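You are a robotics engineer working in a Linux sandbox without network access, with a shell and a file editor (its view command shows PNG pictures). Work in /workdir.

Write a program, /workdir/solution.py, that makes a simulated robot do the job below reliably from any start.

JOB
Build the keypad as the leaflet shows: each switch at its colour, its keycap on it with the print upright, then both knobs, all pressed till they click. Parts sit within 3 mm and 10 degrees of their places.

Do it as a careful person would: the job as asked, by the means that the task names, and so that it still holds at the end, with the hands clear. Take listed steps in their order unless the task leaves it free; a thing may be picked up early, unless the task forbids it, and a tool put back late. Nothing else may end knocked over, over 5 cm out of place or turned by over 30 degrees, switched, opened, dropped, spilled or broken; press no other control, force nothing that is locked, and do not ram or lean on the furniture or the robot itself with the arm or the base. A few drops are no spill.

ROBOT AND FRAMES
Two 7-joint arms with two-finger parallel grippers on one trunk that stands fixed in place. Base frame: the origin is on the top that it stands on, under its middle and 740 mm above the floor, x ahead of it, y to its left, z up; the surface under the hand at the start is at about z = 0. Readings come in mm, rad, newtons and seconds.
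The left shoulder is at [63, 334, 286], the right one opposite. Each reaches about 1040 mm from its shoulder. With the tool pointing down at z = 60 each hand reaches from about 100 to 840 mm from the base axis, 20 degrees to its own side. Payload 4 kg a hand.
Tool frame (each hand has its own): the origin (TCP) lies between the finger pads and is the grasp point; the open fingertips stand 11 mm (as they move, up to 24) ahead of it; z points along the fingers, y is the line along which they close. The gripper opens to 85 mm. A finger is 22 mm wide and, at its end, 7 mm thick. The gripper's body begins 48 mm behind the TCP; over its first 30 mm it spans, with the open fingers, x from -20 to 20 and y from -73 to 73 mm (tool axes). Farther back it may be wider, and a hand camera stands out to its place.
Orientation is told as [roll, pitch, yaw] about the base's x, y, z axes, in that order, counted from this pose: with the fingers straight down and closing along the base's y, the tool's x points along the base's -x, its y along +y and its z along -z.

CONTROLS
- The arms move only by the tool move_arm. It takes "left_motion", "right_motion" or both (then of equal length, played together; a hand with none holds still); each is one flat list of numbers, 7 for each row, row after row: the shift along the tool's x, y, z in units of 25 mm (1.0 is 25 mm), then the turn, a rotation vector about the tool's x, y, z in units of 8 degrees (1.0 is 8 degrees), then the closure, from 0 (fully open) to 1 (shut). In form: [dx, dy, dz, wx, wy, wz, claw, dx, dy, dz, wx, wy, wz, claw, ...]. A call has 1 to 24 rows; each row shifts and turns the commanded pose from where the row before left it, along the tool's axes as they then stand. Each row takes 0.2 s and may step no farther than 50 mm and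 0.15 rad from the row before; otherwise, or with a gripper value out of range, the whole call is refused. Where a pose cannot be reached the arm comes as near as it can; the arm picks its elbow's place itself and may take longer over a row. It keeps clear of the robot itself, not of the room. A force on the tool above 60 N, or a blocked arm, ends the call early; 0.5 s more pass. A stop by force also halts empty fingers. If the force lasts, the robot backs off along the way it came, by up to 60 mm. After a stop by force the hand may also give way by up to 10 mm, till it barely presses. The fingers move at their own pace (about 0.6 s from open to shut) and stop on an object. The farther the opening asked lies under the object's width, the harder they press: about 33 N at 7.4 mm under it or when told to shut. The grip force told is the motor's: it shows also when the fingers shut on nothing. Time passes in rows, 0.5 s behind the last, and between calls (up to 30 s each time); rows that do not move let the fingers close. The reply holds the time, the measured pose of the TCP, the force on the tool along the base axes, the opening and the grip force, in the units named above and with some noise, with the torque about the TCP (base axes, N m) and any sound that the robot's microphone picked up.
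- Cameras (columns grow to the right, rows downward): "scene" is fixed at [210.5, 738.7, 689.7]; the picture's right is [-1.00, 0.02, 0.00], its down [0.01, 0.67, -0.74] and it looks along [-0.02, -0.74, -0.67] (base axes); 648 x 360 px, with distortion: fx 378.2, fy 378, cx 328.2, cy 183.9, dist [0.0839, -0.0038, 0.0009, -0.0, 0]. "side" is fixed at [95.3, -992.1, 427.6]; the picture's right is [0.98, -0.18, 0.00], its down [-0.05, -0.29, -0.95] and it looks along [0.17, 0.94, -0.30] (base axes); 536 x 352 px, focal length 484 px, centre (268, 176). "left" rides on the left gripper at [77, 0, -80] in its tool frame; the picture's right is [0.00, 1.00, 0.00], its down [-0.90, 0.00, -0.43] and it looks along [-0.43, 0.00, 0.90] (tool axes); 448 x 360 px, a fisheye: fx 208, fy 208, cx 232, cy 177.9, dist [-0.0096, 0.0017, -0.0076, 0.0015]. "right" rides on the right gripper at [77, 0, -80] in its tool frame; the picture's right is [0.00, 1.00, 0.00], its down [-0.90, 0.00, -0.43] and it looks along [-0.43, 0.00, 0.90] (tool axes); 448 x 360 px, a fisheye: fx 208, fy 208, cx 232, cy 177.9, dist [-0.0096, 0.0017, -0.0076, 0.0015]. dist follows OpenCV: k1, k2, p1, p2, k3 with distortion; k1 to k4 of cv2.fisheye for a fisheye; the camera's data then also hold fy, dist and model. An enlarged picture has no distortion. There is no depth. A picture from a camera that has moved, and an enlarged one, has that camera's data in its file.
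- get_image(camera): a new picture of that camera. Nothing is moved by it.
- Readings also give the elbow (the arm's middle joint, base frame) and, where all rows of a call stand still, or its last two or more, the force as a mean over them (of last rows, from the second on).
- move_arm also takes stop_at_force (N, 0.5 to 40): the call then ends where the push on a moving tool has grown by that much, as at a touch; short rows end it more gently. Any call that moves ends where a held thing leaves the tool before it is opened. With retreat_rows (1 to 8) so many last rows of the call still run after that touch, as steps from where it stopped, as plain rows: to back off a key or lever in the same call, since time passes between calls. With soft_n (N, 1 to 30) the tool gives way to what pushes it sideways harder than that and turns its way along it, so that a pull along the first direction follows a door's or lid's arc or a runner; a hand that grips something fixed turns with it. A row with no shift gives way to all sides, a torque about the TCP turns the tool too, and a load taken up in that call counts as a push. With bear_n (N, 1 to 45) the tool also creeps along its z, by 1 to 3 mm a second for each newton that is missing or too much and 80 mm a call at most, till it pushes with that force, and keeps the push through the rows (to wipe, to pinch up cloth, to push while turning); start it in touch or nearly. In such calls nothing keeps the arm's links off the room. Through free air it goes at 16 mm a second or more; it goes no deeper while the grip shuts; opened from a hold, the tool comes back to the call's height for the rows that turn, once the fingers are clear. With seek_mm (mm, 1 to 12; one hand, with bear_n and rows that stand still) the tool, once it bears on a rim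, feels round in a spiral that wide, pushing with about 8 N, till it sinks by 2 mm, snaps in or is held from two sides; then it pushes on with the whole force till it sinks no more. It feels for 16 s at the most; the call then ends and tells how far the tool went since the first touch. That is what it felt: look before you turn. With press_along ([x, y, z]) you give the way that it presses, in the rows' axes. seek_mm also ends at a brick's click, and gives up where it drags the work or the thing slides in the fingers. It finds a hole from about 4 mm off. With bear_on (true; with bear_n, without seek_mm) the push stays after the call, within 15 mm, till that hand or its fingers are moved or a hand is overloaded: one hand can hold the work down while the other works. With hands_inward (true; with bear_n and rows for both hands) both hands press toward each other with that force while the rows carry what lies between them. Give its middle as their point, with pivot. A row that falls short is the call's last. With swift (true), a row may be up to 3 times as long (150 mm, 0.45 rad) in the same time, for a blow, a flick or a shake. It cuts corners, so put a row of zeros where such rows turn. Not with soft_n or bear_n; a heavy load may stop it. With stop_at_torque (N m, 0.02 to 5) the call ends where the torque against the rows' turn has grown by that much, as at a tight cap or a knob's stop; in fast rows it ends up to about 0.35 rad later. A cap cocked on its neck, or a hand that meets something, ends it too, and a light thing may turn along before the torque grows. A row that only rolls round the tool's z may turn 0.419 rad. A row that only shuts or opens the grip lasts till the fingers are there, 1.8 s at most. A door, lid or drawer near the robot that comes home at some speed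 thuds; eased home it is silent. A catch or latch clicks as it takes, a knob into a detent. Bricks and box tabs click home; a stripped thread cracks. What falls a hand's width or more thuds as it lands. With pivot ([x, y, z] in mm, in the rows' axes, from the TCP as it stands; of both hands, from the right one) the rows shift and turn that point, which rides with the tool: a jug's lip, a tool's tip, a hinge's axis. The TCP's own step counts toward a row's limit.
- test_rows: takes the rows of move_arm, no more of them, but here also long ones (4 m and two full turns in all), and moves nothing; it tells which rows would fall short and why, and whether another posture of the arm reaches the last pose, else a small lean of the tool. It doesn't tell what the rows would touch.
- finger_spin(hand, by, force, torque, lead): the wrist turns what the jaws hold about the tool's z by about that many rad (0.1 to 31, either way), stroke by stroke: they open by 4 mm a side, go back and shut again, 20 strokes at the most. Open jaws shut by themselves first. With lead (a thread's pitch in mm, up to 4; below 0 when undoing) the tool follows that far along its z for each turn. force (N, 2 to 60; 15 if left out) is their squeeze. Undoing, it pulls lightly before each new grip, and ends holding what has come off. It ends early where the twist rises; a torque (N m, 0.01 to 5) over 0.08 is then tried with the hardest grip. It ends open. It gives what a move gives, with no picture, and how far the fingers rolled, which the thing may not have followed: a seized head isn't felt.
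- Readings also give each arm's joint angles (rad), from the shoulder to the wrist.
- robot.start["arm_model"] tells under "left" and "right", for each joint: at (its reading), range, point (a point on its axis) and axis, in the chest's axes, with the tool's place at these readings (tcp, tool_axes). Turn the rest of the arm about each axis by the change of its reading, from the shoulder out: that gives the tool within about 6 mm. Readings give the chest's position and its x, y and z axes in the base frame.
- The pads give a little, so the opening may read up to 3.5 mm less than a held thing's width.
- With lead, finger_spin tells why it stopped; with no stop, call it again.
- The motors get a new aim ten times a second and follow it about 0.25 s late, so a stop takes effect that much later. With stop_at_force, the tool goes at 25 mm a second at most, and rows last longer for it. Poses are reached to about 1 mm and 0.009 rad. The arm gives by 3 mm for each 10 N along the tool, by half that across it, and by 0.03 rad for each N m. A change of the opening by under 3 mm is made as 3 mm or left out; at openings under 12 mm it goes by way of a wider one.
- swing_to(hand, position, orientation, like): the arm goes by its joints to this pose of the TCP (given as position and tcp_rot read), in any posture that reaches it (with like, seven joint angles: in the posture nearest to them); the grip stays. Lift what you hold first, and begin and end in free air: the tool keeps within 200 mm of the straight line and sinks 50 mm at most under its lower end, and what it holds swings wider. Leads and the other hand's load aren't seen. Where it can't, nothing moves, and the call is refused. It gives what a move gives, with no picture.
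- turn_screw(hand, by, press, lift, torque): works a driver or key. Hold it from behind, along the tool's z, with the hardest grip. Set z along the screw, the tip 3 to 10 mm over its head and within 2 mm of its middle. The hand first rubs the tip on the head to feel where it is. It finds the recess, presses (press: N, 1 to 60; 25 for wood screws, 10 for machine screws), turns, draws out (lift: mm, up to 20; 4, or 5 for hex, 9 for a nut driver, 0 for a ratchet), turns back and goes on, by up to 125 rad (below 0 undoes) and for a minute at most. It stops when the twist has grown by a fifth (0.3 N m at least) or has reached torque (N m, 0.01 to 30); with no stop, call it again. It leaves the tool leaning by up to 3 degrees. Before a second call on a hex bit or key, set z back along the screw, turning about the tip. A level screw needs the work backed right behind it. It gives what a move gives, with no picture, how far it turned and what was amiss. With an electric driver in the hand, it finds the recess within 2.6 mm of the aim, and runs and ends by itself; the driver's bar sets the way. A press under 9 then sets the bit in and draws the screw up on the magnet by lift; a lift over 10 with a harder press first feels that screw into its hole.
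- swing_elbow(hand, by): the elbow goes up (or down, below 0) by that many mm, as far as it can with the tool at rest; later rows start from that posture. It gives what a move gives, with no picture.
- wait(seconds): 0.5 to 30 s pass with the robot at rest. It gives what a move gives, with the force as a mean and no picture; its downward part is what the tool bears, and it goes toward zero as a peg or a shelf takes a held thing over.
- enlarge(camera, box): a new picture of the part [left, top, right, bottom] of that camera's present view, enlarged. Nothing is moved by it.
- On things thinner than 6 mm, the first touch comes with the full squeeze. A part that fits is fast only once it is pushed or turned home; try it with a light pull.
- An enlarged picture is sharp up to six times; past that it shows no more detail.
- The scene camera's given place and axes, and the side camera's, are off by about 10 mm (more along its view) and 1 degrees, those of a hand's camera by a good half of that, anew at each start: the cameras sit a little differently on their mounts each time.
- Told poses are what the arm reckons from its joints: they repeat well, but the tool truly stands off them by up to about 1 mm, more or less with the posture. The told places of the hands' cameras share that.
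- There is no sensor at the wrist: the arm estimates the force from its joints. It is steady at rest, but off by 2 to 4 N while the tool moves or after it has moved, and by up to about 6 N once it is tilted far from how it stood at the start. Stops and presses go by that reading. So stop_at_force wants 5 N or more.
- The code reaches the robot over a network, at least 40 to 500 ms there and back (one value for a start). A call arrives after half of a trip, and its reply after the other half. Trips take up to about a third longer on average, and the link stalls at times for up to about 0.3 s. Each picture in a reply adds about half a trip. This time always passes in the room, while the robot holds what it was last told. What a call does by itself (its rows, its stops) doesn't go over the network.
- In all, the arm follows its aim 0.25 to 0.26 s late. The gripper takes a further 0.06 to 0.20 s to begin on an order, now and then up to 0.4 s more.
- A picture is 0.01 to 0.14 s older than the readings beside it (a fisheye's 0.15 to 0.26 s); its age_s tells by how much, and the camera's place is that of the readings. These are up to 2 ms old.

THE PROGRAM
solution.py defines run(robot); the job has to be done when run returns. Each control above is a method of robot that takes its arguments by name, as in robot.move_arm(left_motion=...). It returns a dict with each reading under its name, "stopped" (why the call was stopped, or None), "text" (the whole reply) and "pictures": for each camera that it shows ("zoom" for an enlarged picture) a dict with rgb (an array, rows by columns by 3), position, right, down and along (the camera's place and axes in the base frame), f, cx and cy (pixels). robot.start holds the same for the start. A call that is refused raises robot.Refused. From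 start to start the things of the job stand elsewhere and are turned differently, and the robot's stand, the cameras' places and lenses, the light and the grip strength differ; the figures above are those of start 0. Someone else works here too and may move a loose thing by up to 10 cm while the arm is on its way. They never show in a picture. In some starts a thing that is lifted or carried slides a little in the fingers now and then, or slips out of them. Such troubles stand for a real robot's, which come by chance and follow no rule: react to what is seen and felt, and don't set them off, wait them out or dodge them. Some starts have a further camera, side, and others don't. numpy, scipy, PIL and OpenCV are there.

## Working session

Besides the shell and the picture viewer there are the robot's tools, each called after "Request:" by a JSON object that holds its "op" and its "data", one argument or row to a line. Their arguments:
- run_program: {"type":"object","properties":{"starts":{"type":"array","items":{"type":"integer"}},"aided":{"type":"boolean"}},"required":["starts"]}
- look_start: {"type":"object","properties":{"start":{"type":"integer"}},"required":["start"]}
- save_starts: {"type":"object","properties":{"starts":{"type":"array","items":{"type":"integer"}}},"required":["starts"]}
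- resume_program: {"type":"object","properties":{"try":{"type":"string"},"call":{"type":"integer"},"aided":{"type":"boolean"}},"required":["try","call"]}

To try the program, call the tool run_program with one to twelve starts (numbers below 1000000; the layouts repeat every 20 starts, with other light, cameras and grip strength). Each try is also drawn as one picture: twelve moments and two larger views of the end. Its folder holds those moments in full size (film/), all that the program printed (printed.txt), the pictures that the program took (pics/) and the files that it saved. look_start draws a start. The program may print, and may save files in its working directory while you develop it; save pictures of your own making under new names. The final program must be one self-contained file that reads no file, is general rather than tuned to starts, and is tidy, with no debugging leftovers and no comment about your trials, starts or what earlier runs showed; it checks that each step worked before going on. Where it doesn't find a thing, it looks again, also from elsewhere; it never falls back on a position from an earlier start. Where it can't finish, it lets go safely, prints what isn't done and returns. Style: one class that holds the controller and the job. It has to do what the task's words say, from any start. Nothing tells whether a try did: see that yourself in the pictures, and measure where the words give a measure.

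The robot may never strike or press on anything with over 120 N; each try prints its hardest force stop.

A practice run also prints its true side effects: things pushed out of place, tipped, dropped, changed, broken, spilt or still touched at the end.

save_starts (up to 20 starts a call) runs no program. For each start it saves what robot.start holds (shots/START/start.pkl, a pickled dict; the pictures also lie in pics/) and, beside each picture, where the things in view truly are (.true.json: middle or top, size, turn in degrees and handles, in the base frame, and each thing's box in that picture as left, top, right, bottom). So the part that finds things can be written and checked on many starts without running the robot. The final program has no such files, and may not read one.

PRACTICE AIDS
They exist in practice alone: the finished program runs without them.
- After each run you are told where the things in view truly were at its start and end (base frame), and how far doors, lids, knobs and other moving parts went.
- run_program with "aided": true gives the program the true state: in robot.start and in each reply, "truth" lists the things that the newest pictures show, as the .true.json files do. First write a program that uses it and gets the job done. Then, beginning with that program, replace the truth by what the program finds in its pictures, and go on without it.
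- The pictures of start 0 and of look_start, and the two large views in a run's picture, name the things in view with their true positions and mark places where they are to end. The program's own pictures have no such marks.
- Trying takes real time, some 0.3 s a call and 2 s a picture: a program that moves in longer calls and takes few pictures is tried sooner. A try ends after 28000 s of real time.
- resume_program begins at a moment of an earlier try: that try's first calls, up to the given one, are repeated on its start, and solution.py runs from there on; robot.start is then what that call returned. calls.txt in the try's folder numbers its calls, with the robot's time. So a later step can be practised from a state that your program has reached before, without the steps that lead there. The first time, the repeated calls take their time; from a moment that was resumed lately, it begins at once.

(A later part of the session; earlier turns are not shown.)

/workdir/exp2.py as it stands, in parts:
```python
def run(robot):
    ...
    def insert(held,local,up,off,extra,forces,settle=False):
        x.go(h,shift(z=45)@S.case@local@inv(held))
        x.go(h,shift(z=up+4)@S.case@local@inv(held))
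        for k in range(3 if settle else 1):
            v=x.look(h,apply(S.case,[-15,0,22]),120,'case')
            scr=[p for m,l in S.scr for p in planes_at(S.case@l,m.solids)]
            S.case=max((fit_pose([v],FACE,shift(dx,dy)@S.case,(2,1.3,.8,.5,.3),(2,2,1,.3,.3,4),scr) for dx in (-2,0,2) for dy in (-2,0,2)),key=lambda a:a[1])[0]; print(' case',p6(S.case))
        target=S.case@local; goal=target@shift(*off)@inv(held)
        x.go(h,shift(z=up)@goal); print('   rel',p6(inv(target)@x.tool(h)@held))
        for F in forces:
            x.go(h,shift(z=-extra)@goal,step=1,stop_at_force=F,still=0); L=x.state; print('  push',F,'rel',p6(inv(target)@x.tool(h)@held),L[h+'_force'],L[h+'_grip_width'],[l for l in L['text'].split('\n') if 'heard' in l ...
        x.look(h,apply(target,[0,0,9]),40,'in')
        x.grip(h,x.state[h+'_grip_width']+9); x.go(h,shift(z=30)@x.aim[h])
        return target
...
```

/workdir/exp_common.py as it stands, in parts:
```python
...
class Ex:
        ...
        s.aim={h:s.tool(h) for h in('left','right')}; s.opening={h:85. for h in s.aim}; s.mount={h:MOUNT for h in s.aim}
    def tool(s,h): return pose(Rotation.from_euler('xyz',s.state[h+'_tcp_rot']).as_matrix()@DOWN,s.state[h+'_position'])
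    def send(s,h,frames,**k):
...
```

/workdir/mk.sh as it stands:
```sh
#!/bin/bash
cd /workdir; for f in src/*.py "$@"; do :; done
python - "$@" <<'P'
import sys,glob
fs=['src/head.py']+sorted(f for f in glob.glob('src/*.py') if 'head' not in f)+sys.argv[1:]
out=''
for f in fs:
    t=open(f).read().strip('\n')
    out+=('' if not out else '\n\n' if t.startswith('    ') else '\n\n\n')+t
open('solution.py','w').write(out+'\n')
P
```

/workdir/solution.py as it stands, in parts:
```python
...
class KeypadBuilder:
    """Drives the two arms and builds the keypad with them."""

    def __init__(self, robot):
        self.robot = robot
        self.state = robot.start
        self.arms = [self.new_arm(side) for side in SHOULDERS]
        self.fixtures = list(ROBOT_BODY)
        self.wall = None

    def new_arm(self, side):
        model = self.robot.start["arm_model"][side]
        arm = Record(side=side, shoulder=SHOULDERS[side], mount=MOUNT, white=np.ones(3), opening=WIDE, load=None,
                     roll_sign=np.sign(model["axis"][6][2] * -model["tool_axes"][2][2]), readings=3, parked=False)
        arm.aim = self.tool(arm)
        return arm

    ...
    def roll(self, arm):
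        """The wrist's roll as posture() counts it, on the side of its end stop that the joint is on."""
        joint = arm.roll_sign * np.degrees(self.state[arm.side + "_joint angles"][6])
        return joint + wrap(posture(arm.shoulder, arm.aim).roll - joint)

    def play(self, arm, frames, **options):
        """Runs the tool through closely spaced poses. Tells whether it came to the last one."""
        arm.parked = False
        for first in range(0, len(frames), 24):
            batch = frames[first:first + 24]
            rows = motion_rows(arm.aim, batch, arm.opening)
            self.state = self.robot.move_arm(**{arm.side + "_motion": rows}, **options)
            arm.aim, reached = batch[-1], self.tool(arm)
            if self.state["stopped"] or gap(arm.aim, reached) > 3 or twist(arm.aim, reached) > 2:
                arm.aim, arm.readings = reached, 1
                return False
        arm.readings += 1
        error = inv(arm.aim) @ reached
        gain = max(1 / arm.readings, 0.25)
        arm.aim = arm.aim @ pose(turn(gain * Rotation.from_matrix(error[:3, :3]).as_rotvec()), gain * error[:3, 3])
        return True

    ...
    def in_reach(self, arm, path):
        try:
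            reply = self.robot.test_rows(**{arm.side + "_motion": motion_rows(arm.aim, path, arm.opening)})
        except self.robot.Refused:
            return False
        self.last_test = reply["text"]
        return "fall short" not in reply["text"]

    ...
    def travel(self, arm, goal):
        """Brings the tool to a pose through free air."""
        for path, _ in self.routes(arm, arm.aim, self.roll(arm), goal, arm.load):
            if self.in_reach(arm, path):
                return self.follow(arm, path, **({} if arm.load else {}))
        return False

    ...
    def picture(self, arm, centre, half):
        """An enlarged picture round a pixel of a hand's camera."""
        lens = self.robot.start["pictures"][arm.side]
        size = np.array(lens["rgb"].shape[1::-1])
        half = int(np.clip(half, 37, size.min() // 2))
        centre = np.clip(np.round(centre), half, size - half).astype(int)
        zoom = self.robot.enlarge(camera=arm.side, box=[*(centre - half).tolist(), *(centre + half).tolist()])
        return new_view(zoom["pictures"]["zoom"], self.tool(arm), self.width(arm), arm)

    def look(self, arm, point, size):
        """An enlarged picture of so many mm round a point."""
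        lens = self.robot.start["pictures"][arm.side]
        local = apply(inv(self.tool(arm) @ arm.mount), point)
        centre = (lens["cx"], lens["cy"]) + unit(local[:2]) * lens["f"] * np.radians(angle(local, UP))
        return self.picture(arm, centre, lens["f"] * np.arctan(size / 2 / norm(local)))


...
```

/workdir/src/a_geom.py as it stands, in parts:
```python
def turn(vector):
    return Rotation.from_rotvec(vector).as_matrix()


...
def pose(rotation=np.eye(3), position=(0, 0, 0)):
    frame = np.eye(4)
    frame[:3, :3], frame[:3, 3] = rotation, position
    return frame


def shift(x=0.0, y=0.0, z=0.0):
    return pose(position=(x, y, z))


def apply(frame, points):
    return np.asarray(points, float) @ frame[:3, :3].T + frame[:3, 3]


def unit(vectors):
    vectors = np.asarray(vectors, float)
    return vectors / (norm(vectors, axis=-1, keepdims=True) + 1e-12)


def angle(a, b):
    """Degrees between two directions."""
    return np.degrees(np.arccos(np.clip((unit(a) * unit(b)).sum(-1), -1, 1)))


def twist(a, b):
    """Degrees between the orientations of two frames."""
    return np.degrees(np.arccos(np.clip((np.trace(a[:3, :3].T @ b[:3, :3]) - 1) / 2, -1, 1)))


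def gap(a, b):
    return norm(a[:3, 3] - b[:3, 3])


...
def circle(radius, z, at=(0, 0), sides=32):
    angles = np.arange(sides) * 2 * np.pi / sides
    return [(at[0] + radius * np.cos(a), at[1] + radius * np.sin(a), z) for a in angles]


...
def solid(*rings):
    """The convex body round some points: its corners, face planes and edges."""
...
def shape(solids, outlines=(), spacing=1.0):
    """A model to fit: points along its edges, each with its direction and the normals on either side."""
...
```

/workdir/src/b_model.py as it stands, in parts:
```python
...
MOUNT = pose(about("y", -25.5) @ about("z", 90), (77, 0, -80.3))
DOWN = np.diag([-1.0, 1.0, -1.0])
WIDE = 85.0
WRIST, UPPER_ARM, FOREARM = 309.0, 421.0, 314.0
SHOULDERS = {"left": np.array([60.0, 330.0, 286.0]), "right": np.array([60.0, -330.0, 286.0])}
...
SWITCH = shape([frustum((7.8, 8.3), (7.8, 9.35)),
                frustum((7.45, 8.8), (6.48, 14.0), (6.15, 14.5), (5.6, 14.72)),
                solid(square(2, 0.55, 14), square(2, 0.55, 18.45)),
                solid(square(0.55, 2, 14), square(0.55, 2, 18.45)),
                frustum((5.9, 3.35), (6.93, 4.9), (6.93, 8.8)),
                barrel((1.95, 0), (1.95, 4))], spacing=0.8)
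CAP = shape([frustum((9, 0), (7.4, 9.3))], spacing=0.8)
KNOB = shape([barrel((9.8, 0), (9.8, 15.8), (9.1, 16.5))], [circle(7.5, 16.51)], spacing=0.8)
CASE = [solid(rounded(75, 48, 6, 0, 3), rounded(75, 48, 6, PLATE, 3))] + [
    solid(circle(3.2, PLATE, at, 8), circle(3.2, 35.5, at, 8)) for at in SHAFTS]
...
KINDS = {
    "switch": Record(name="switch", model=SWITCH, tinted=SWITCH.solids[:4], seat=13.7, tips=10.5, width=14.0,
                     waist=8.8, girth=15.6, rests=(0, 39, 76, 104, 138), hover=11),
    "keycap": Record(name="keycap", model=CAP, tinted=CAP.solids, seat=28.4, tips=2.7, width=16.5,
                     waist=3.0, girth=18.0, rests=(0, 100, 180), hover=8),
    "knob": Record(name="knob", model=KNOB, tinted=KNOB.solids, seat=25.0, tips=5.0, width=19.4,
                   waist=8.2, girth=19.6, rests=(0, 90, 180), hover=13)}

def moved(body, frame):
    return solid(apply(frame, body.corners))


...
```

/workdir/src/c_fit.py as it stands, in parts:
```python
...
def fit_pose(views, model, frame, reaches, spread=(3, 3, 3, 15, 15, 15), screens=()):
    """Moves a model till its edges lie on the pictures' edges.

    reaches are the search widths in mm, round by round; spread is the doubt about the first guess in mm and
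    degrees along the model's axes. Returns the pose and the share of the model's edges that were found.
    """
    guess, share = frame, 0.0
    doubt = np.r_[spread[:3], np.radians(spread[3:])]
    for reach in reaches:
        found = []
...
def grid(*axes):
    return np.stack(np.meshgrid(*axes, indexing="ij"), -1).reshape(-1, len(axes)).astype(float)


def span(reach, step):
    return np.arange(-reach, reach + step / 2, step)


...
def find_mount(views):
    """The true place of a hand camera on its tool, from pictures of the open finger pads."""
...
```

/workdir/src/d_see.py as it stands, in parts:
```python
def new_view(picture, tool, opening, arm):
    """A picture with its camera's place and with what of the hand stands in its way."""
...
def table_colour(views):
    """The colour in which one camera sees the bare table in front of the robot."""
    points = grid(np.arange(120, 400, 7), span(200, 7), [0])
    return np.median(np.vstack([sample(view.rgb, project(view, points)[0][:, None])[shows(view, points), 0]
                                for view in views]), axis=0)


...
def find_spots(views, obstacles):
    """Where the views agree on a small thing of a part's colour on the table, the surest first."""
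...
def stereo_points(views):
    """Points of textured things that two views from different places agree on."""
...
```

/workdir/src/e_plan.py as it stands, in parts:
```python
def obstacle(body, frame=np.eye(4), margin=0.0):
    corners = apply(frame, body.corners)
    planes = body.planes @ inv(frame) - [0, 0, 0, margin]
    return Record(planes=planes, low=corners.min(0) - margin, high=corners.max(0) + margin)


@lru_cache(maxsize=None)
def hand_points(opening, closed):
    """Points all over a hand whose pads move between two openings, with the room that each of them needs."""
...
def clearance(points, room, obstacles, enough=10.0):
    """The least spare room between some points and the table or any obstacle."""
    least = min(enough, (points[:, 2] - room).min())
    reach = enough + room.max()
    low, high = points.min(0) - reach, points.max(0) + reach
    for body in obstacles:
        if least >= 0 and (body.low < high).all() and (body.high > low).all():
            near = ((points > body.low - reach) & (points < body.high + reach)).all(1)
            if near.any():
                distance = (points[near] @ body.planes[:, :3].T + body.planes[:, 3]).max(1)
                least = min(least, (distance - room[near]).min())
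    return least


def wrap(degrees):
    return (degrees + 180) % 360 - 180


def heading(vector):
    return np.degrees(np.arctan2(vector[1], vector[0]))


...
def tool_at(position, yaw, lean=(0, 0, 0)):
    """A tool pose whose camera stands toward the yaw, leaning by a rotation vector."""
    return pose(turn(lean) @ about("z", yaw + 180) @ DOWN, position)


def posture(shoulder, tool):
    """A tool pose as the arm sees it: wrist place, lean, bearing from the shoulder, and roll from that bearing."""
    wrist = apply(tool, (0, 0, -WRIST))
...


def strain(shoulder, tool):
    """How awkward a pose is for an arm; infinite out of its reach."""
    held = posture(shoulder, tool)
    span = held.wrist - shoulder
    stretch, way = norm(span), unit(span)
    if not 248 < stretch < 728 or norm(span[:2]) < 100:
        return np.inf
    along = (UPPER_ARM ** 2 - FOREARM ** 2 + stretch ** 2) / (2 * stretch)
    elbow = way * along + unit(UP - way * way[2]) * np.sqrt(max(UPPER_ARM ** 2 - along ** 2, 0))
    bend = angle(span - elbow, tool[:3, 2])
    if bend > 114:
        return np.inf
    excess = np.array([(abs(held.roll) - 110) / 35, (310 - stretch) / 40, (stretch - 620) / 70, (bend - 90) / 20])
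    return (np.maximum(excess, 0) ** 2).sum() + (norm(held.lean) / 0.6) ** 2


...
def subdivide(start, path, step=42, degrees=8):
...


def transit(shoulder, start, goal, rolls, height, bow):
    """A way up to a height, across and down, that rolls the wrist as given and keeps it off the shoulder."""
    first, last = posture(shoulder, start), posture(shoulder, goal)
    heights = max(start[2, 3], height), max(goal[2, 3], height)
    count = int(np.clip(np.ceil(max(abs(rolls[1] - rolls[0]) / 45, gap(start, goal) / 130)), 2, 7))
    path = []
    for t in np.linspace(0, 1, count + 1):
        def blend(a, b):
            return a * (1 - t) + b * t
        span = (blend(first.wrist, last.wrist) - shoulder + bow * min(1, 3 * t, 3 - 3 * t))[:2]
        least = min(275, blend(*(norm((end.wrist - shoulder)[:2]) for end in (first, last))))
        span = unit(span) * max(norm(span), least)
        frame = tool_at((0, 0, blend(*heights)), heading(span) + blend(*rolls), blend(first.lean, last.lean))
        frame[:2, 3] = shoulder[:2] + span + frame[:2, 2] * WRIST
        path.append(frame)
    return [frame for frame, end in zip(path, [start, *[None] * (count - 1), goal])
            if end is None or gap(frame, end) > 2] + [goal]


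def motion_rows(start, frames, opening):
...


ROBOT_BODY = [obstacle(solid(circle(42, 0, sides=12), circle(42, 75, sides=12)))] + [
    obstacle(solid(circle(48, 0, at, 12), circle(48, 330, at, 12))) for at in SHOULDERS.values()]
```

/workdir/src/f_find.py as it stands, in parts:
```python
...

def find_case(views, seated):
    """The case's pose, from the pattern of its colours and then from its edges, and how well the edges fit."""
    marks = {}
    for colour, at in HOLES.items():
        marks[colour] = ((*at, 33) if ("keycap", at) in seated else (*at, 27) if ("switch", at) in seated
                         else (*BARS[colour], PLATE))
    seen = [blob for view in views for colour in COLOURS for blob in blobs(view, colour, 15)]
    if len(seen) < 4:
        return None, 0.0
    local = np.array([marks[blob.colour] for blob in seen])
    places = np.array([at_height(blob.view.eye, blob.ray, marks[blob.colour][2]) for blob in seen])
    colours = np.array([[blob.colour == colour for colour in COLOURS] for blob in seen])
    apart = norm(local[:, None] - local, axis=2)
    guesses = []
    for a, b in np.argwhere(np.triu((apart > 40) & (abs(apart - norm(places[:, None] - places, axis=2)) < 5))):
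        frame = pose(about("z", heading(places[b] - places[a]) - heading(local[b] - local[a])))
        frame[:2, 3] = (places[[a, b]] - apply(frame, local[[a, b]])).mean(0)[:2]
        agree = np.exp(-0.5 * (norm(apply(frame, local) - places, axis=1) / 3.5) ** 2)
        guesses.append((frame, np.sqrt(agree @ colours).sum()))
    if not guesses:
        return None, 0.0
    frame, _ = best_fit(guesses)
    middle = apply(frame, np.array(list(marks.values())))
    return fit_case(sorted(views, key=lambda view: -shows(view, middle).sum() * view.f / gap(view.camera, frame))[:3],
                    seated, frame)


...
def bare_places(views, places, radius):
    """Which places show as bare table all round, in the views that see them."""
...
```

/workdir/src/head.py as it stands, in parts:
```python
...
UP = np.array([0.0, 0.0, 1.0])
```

View /workdir/v/m.png

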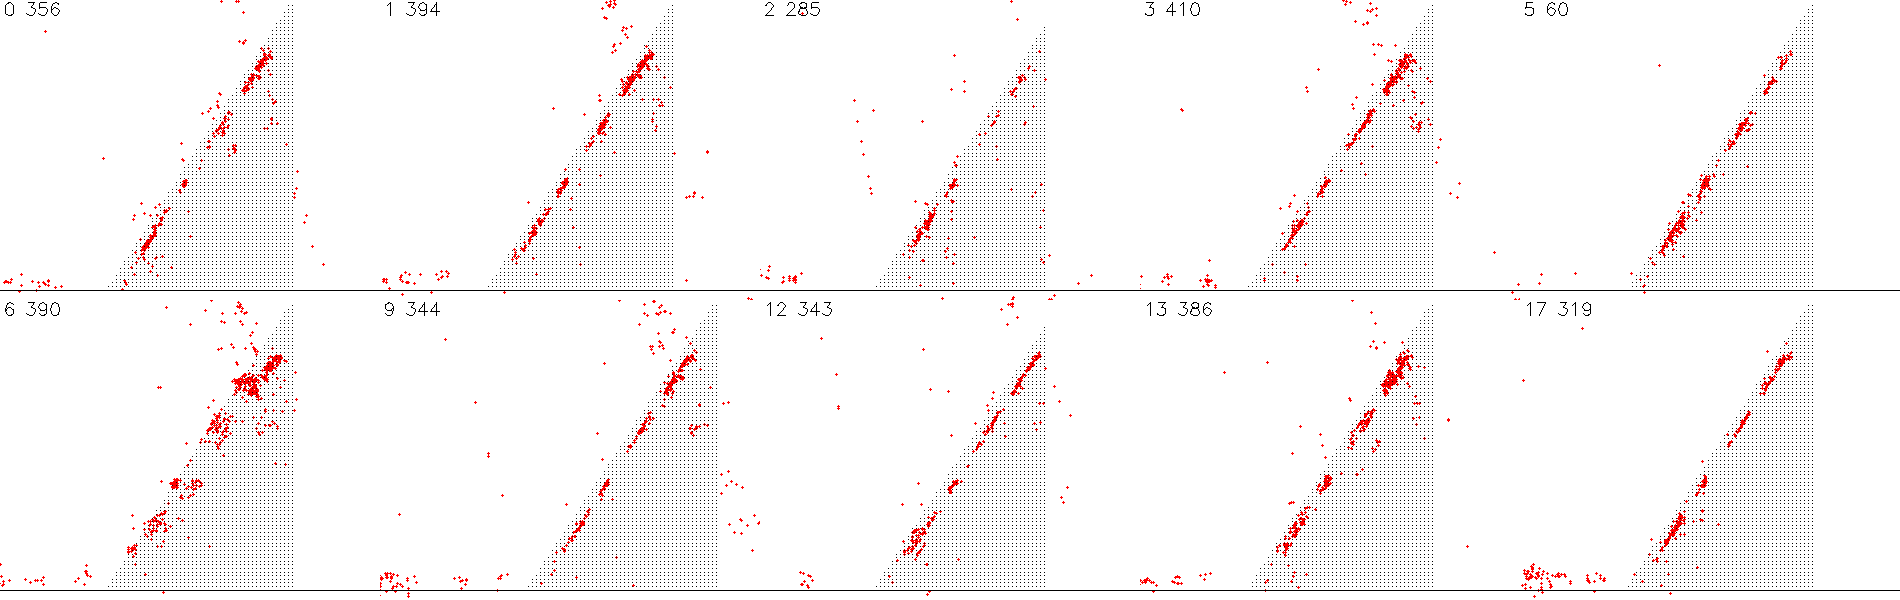

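```bash
cd /workdir && python - <<'P'
t=open('/workdir/src/f_find.py').read()
t='''def clusters(points, link):
    """The larger groups of points that hang together."""
    labels = fclusterdata(points, link, "distance") if len(points) > 1 else []
    return [points[labels == label] for label in set(labels) if (labels == label).sum() >= 20]


def leaning_sheet(points):
    """The corners of the sheet that most of some points lie on, the two on the table first."""
    trios = points[np.random.default_rng(0).integers(len(points), size=(300, 3))]
    normals = unit(np.cross(trios[:, 1] - trios[:, 0], trios[:, 2] - trios[:, 0]))
    flat = abs(((points - trios[:, :1]) * normals[:, None]).sum(2)) < 7
    sheet = points[flat[(flat.sum(1) * (norm(normals[:, :2], axis=1) > 0.6)).argmax()]]
    middle = sheet.mean(0)
    normal = np.linalg.svd(sheet - middle)[2][2]
    level = unit(np.cross(UP, normal * np.sign(normal @ ([250, 0, 400] - middle))))
    slope = np.cross(normal, level)
    slope *= np.sign(slope[2])
    if len(sheet) < 0.4 * len(points) or slope[2] < 0.5:
        return None
    along, up = (sheet - middle) @ level, (sheet - middle) @ slope
    return middle + grid([-middle[2] / slope[2], up.max() + 25], [along.min() - 20, along.max() + 20]) @ [slope, level]


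def find_obstacles(points, case):
    """Convex bodies round the leaflets and other things on the table, and the walls behind the leaflets."""
    points = points[(points[:, 2] > 28) & (points[:, 2] < 420) & (norm(points[:, :2] - case[:2, 3], axis=1) > 120)]
    points = points[cKDTree(points).query_ball_point(points, 32, return_length=True) > 3]
    sheets = [sheet for sheet in map(leaning_sheet, clusters(points[points[:, 2] > 70], 85)) if sheet is not None]
    bodies = [obstacle(solid(sheet, sheet * [1, 1, 0] - UP), margin=10) for sheet in sheets]
    for body in bodies:
        points = points[depth_in(body, points) < -40]
    bodies += [obstacle(solid(group, group * [1, 1, 0] - UP), margin=10)
               for group in clusters(points[points[:, 2] < 120], 45)]
    backs = [unit(np.cross(UP, sheet[1] - sheet[0])) for sheet in sheets]
    return bodies, [np.r_[-back, sheet[0] @ back + 220] for back, sheet in zip(backs, sheets)]


'''+t[t.index('def find_case'):]
open('/workdir/src/f_find.py','w').write(t)
t=open('/workdir/src/e_plan.py').read()
t=t.replace('''@lru_cache(maxsize=None)
def hand_points''','''def depth_in(body, points):
    """How deep points lie inside an obstacle; below zero outside it."""
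    return -(points @ body.planes[:, :3].T + body.planes[:, 3]).max(-1)


@lru_cache(maxsize=None)
def hand_points''')
t=t.replace('''                distance = (points[near] @ body.planes[:, :3].T + body.planes[:, 3]).max(1)
                least = min(least, (distance - room[near]).min())
''','''                least = min(least, -(depth_in(body, points[near]) + room[near]).max())
''')
t=t.replace("span = held.wrist - shoulder\n    stretch, way = norm(span), unit(span)","offset = held.wrist - shoulder\n    stretch, way = norm(offset), unit(offset)").replace("norm(span[:2]) < 100","norm(offset[:2]) < 100").replace("angle(span - elbow","angle(offset - elbow")
t=t.replace("span = (blend(first","offset = (blend(first").replace("span = unit(span) * max(norm(span), least)","offset = unit(offset) * max(norm(offset), least)").replace("heading(span)","heading(offset)").replace("shoulder[:2] + span","shoulder[:2] + offset")
t=t.replace('''ROBOT_BODY = ''','''def station(shoulder, offset, tilt):
    """A pose high over the table, with the wrist so far to the arm's own side and the camera ahead."""
    frame = tool_at((0, 0, 0), 0, (0, -np.radians(tilt), 0))
    frame[:3, 3] = [330, np.copysign(offset, shoulder[1]), 680] + frame[:3, 2] * WRIST
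    return frame


def vantages(shoulder, point):
    """Pairs of poses that show a point from overhead and from a slant, with how awkward they are."""
    nearest = min(SHOULDERS.values(), key=lambda base: norm(point - base))
    leans = [np.cross(UP, unit((point - base) * [1, 1, 0])) * amount
             for base, amount in ((nearest, 0), (nearest, 0.35), (nearest, 0.7), (shoulder, -0.4))]
    for yaw, lean in product(range(0, 360, 30), leans):
        frame = tool_at(point, yaw, lean)
        pair = frame @ shift(-80, 0, -85), frame @ shift(0, 0, -70)
        slants = [angle((tool @ MOUNT)[:3, 3] - point, UP) for tool in pair]
        cost = sum(strain(shoulder, tool) for tool in pair) / 2 + (max(slants) / 45) ** 4
        if cost < np.inf:
            yield cost, pair


ROBOT_BODY = ''')
open('/workdir/src/e_plan.py','w').write(t)
P
cat > src/g_arm.py <<'P'
class KeypadBuilder:
    """Drives the two arms and builds the keypad with them."""

    def __init__(self, robot):
        self.robot = robot
        self.state = robot.start
        self.arms = [self.new_arm(side) for side in SHOULDERS]
        self.fixtures, self.walls = [], []
        self.case, self.seated = None, ()
        self.parts, self.clearings = [], np.zeros((0, 3))

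    def new_arm(self, side):
        model = self.robot.start["arm_model"][side]
        arm = Record(side=side, shoulder=SHOULDERS[side], mount=MOUNT, white=None, opening=WIDE, load=None,
                     roll_sign=np.sign(model["axis"][6][2] * -model["tool_axes"][2][2]), readings=3, parked=False)
        arm.aim = self.tool(arm)
        return arm

    # Moving

    def tool(self, arm):
        rotation = Rotation.from_euler("xyz", self.state[arm.side + "_tcp_rot"]).as_matrix()
        return pose(rotation @ DOWN, self.state[arm.side + "_position"])

    def width(self, arm):
        return self.state[arm.side + "_grip_width"]

    def roll(self, arm):
        """The wrist's roll as posture() counts it, on the side of its end stop that the joint is on."""
        joint = arm.roll_sign * np.degrees(self.state[arm.side + "_joint angles"][6])
        return joint + wrap(posture(arm.shoulder, arm.aim).roll - joint)

    def play(self, arm, frames, **options):
        """Runs the tool through closely spaced poses. Tells whether it came to the last one."""
        arm.parked = False
        for first in range(0, len(frames), 24):
            batch = frames[first:first + 24]
            rows = motion_rows(arm.aim, batch, arm.opening)
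            self.state = self.robot.move_arm(**{arm.side + "_motion": rows}, **options)
            arm.aim, reached = batch[-1], self.tool(arm)
            if self.state["stopped"] or "short" in self.state["text"]:
                arm.aim, arm.readings = reached, 1
                return False
        if gap(arm.aim, reached) > 3 or twist(arm.aim, reached) > 2:
            return False
        arm.readings += 1
        error = inv(arm.aim) @ reached
        gain = max(1 / arm.readings, 0.25)
        arm.aim = arm.aim @ pose(turn(gain * Rotation.from_matrix(error[:3, :3]).as_rotvec()), gain * error[:3, 3])
        return True

    def follow(self, arm, path, **options):
        return self.play(arm, subdivide(arm.aim, path) + path[-1:], **options)

    def set_grip(self, arm, opening):
        if opening != arm.opening:
            arm.opening = opening
            self.play(arm, [arm.aim])

    def in_reach(self, arm, path):
        try:
            reply = self.robot.test_rows(**{arm.side + "_motion": motion_rows(arm.aim, path, arm.opening)})
        except self.robot.Refused:
            return False
        return "fall short" not in reply["text"]

    def obstacles(self, but=None):
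        """All that is known to stand on the table, but for one loose part."""
        bodies = ROBOT_BODY + self.fixtures + [half_space(wall) for wall in self.walls]
        if self.case is not None:
            bodies += [obstacle(body, self.case) for body in CASE]
            bodies += [obstacle(KINDS[name].hull, self.case @ shift(*at, KINDS[name].seat)) for name, at in self.seated]
        for part in self.parts:
            if part is not but:
                bodies.append(obstacle(ANY_PART, shift(*part.place[:2])) if part.frame is None
                              else obstacle(part.kind.hull, part.frame))
        return bodies

    def routes(self, arm, start, roll, goal, load=None):
        """Ways between two poses that touch nothing, the most direct first, each with the roll at its end."""
        points, room = hand_points(*[GAPE if load or arm.opening <= GAPE else WIDE] * 2)
        if load:
            cargo = apply(load.held, load.part.kind.hull.corners)
            points, room = np.vstack([points, cargo]), np.r_[room, np.zeros(len(cargo))]
        obstacles = self.obstacles(but=load and load.part)
        needed = min(8, *(clearance(apply(end, points), room, obstacles) - 1 for end in (start, goal)))

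        def is_free(path):
            return all(strain(arm.shoulder, frame) < np.inf for frame in path[:-1]) and all(
                clearance(apply(frame, points), room, obstacles) >= needed for frame in subdivide(start, path, 20, 15))

        final = posture(arm.shoulder, goal).roll
        if gap(start, goal) < 130 and twist(start, goal) < 20 and is_free([goal]):
            yield [goal], roll + wrap(final - roll)
        inward = unit([280, 0, 0] - (start[:3, 3] + goal[:3, 3]) / 2 * [1, 1, 0])
        for final in [final] + [final - np.copysign(360, final)] * int(abs(final) > 120):
            paths = (transit(arm.shoulder, start, goal, (roll, final), height, inward * bow)
                     for height, bow in product((90, 150, 240, 350), (0, 90)))
            yield from ((path, final) for path in islice(filter(is_free, paths), 3))

    def travel(self, arm, goal):
        """Brings the tool to a pose through free air."""
        for path, _ in self.routes(arm, arm.aim, self.roll(arm), goal, arm.load):
            if self.in_reach(arm, path):
                return self.follow(arm, path)
        return False

    def park(self, arm):
        """Takes an arm up and to its own side, clear of the work and of the walls."""
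        for offset in (440, 380, 320, 260):
            goal = station(arm.shoulder, offset, 0)
            if not arm.parked and all(wall @ goal[:, 3] > 130 for wall in self.walls):
                arm.parked = self.travel(arm, goal)

    def make_way(self, arm):
        for other in self.arms:
            if other is not arm:
                self.park(other)

    # Looking

    def picture(self, arm, centre, half):
        """An enlarged picture round a pixel of a hand's camera."""
        lens = self.robot.start["pictures"][arm.side]
        size = np.array(lens["rgb"].shape[1::-1])
        half = int(np.clip(half, 37, size.min() // 2))
        centre = np.clip(np.round(centre), half, size - half).astype(int)
        zoom = self.robot.enlarge(camera=arm.side, box=[*(centre - half).tolist(), *(centre + half).tolist()])
        return new_view(zoom["pictures"]["zoom"], self.tool(arm), self.width(arm), arm)

    def look(self, arm, point, size):
        """An enlarged picture of so many mm round a point."""
        lens = self.robot.start["pictures"][arm.side]
        local = apply(inv(self.tool(arm) @ arm.mount), point)
        centre = (lens["cx"], lens["cy"]) + unit(local[:2]) * lens["f"] * np.radians(angle(local, UP))
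        return self.picture(arm, centre, lens["f"] * np.arctan(size / 2 / norm(local)))

    def look_around(self, arm):
        return [self.picture(arm, centre, 60) for centre in product((122, 232, 342), (62, 165))]

    def calibrate(self):
        """Raises both hands, and finds how each one's camera sits from pictures of its fingers."""
        for arm in sorted(self.arms, key=lambda arm: -abs(arm.aim[1, 3])):
            self.follow(arm, [shift(z=max(370 - arm.aim[2, 3], 0)) @ arm.aim])
            self.set_grip(arm, WIDE)
            self.travel(arm, station(arm.shoulder, 210, -15))
        for arm in self.arms:
            views, share = [], 0
            for offset, tilt in ((80, -15), (80, 30), (210, 0), (140, -25)):
                if share < 0.74:
                    self.travel(arm, station(arm.shoulder, offset, tilt))
                    views += [self.look(arm, apply(arm.aim, (0, side * 45, -8)), 65) for side in (-1, 1)]
                    if len(views) > 2:
                        arm.mount, share = find_mount(views[-4:])
            self.travel(arm, station(arm.shoulder, 210, -15))

    def survey(self, stations=((210, -15), (80, -15), (80, 30), (210, 30))):
        """Looks over the whole table with both hands: for the case, the loose parts, and all that is in the way."""
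        views = []
        for arm in self.arms:
            if self.case is not None:
                self.make_way(arm)
            own = [view for offset, tilt in stations if self.travel(arm, station(arm.shoulder, offset, tilt))
                   for view in self.look_around(arm)]
            if arm.white is None:
                arm.white = table_colour(own or self.look_around(arm))
            views += own
        case, share = find_case(views, self.seated)
        if share < 0.45:
            return False
        if self.case is None:
            self.fixtures, self.walls = find_obstacles(stereo_points(views), case)
        self.case = case
        self.parts = [new_part(spot.colour, spot.place, spot.share) for spot in find_spots(views, self.fixtures)
                      if spot.share > 0.2 and depth_in(obstacle(CASE[0], case), spot.place) < 0]
        places = grid(np.arange(150, 560, 15), span(300, 15), [0])
        self.clearings = places[bare_places(views, places, 30)]
        return True

    def watch(self, arm, point):
        """Brings a hand's camera over a point. Returns the pose from which it will see the point at a slant."""
        self.make_way(arm)
        self.set_grip(arm, GAPE)
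        points, room = hand_points(GAPE, GAPE)
        obstacles = self.obstacles()
        pairs = sorted(vantages(arm.shoulder, point), key=lambda item: item[0] + twist(item[1][0], arm.aim) / 200)
        free = (pair for _, pair in pairs if all(clearance(apply(tool, points), room, obstacles) > 5 for tool in pair))
        return next((second for first, second in islice(free, 8) if self.travel(arm, first)), None)
P
python - <<'P'
t=open('/workdir/src/e_plan.py').read()
t=t.replace('''def depth_in(''','''def half_space(plane):
    """The obstacle that lies behind a plane."""
    return Record(planes=plane[None], low=np.full(3, -np.inf), high=np.full(3, np.inf))


def depth_in(''',1)
open('/workdir/src/e_plan.py','w').write(t)
t=open('/workdir/src/b_model.py').read()
t=t.replace("WIDE = 85.0\n","WIDE, GAPE = 85.0, 30.0\n")
t=t.replace('''name="switch", model=SWITCH,''','''name="switch", model=SWITCH, hull=solid(SWITCH.corners),''').replace('''name="keycap", model=CAP,''','''name="keycap", model=CAP, hull=CAP.solids[0],''').replace('''name="knob", model=KNOB,''','''name="knob", model=KNOB, hull=solid(circle(10, 0, sides=12), circle(10, 16.5, sides=12)),''')
t=t.replace('''

def moved(''','''ANY_PART = solid(circle(15, 0, sides=8), circle(15, 28, sides=8))


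def new_part(colour, place, belief):
    return Record(colour=colour, place=place, belief=belief, kind=None, frame=None)


def moved(''')
open('/workdir/src/b_model.py','w').write(t)
P
cat > exp4.py <<'P'
import pickle,time
def run(robot):
    k=KeypadBuilder(robot); out=[]; log=open('log.txt','w')
    class R:
        Refused=robot.Refused; start=robot.start
        def __getattr__(s,n):
            def f(**a):
                r=getattr(robot,n)(**a); s.last=r
                if n=='test_rows' and 'short' in r['text']: print(n,r['text'][:200],file=log)
                if n=='move_arm' and (r['stopped'] or 'short' in r['text']): print(n,r['text'][:1500],file=log)
                return r
            return f
    k.robot=R()
    def keep(v): return dict(rgb=v.rgb,f=v.f,cx=v.centre[0],cy=v.centre[1],tool=k.tool(v.arm),opening=k.width(v.arm),side=v.arm.side,mount=v.arm.mount,white=v.arm.white,truth=k.robot.last.get('truth'))
    k.calibrate(); print('survey',k.survey(),len(k.parts),file=log)
    T=robot.start['truth']
    parts=[p for p in k.parts if norm(p.place-k.case[:3,3])<480]
    for p in sorted(parts,key=lambda p:-p.place[1]):
        arms=sorted(k.arms,key=lambda a:min([c for c,_ in vantages(a.shoulder,p.place)]+[99])+norm(a.shoulder-p.place)/400)
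        for a in arms:
            t=time.time(); second=k.watch(a,p.place)
            print(p.colour,p.place.round(),round(p.belief,2),a.side,second is not None,round(time.time()-t,1),file=log)
            if second is None: continue
            v=keep(k.look(a,p.place,70)); ok=k.travel(a,second); w=keep(k.look(a,p.place,70))
            out.append(dict(colour=p.colour,place=p.place,belief=p.belief,views=[v,w])); break
    pickle.dump(out,open('near.pkl','wb')); log.close()
P
./mk.sh exp4.py && python -c "import solution" && python t1.py | cut -c1-150
```

```text
0 case [-0.99 -0.9  -1.01  0.24 -0.04  0.34] 0.81 2 [[-1.0, -0.0, 0.0, 692.0]] [1.8 0.  0.6 0.3]
1 case [-0.24 -0.82 -1.04 -0.36  0.1   0.03] 0.83 3 [[-1.0, 0.0, -0.0, 730.0], [-1.0, 0.0, -0.0, 753.0]] [1.3 0.  0.5 0.3]
2 case [ 0.41  0.32  1.14  0.01 -0.13 -0.3 ] 0.86 3 [[-1.0, 0.0, -0.0, 629.0], [-1.0, 0.0, -0.0, 656.0]] [1.4 0.  0.4 0.2]
3 case [-0.8   0.83  1.57  0.17  0.31  0.38] 0.96 2 [[-1.0, -0.0, 0.0, 747.0]] [1.4 0.  0.4 0.3]
5 case [ 0.45 -0.89 -0.77  0.06 -0.14  0.18] 0.88 3 [[0.0, -1.0, -0.0, 397.0], [-0.0, -1.0, 0.0, 465.0]] [1.3 0.  0.4 0.3]
6 case [-0.24 -0.1   0.93  0.01  0.03  0.34] 0.88 3 [[-1.0, 0.0, -0.0, 724.0], [-1.0, -0.0, 0.0, 753.0]] [1.3 0.  0.3 0.2]
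9 case [ 0.33 -1.23 -0.31  0.19 -0.03 -0.4 ] 0.78 3 [[-1.0, -0.0, 0.0, 743.0], [-1.0, 0.0, -0.0, 722.0]] [1.  0.  0.3 0.2]
12 case [ 0.04 -0.21 -1.03 -0.11 -0.23 -0.17] 0.78 2 [[-1.0, 0.0, -0.0, 690.0]] [1.  0.  0.3 0.2]
13 case [-0.28 -0.16 -0.54  0.05 -0.11 -0.15] 0.79 3 [[-1.0, -0.0, 0.0, 724.0], [-1.0, 0.0, -0.0, 769.0]] [1.3 0.  0.4 0.3]
17 case [ 0.73  0.91  0.47 -0.03  0.11  0.44] 0.79 3 [[-1.0, -0.0, 0.0, 744.0], [-1.0, 0.0, -0.0, 655.0]] [1.3 0.  0.5 0.3]
```

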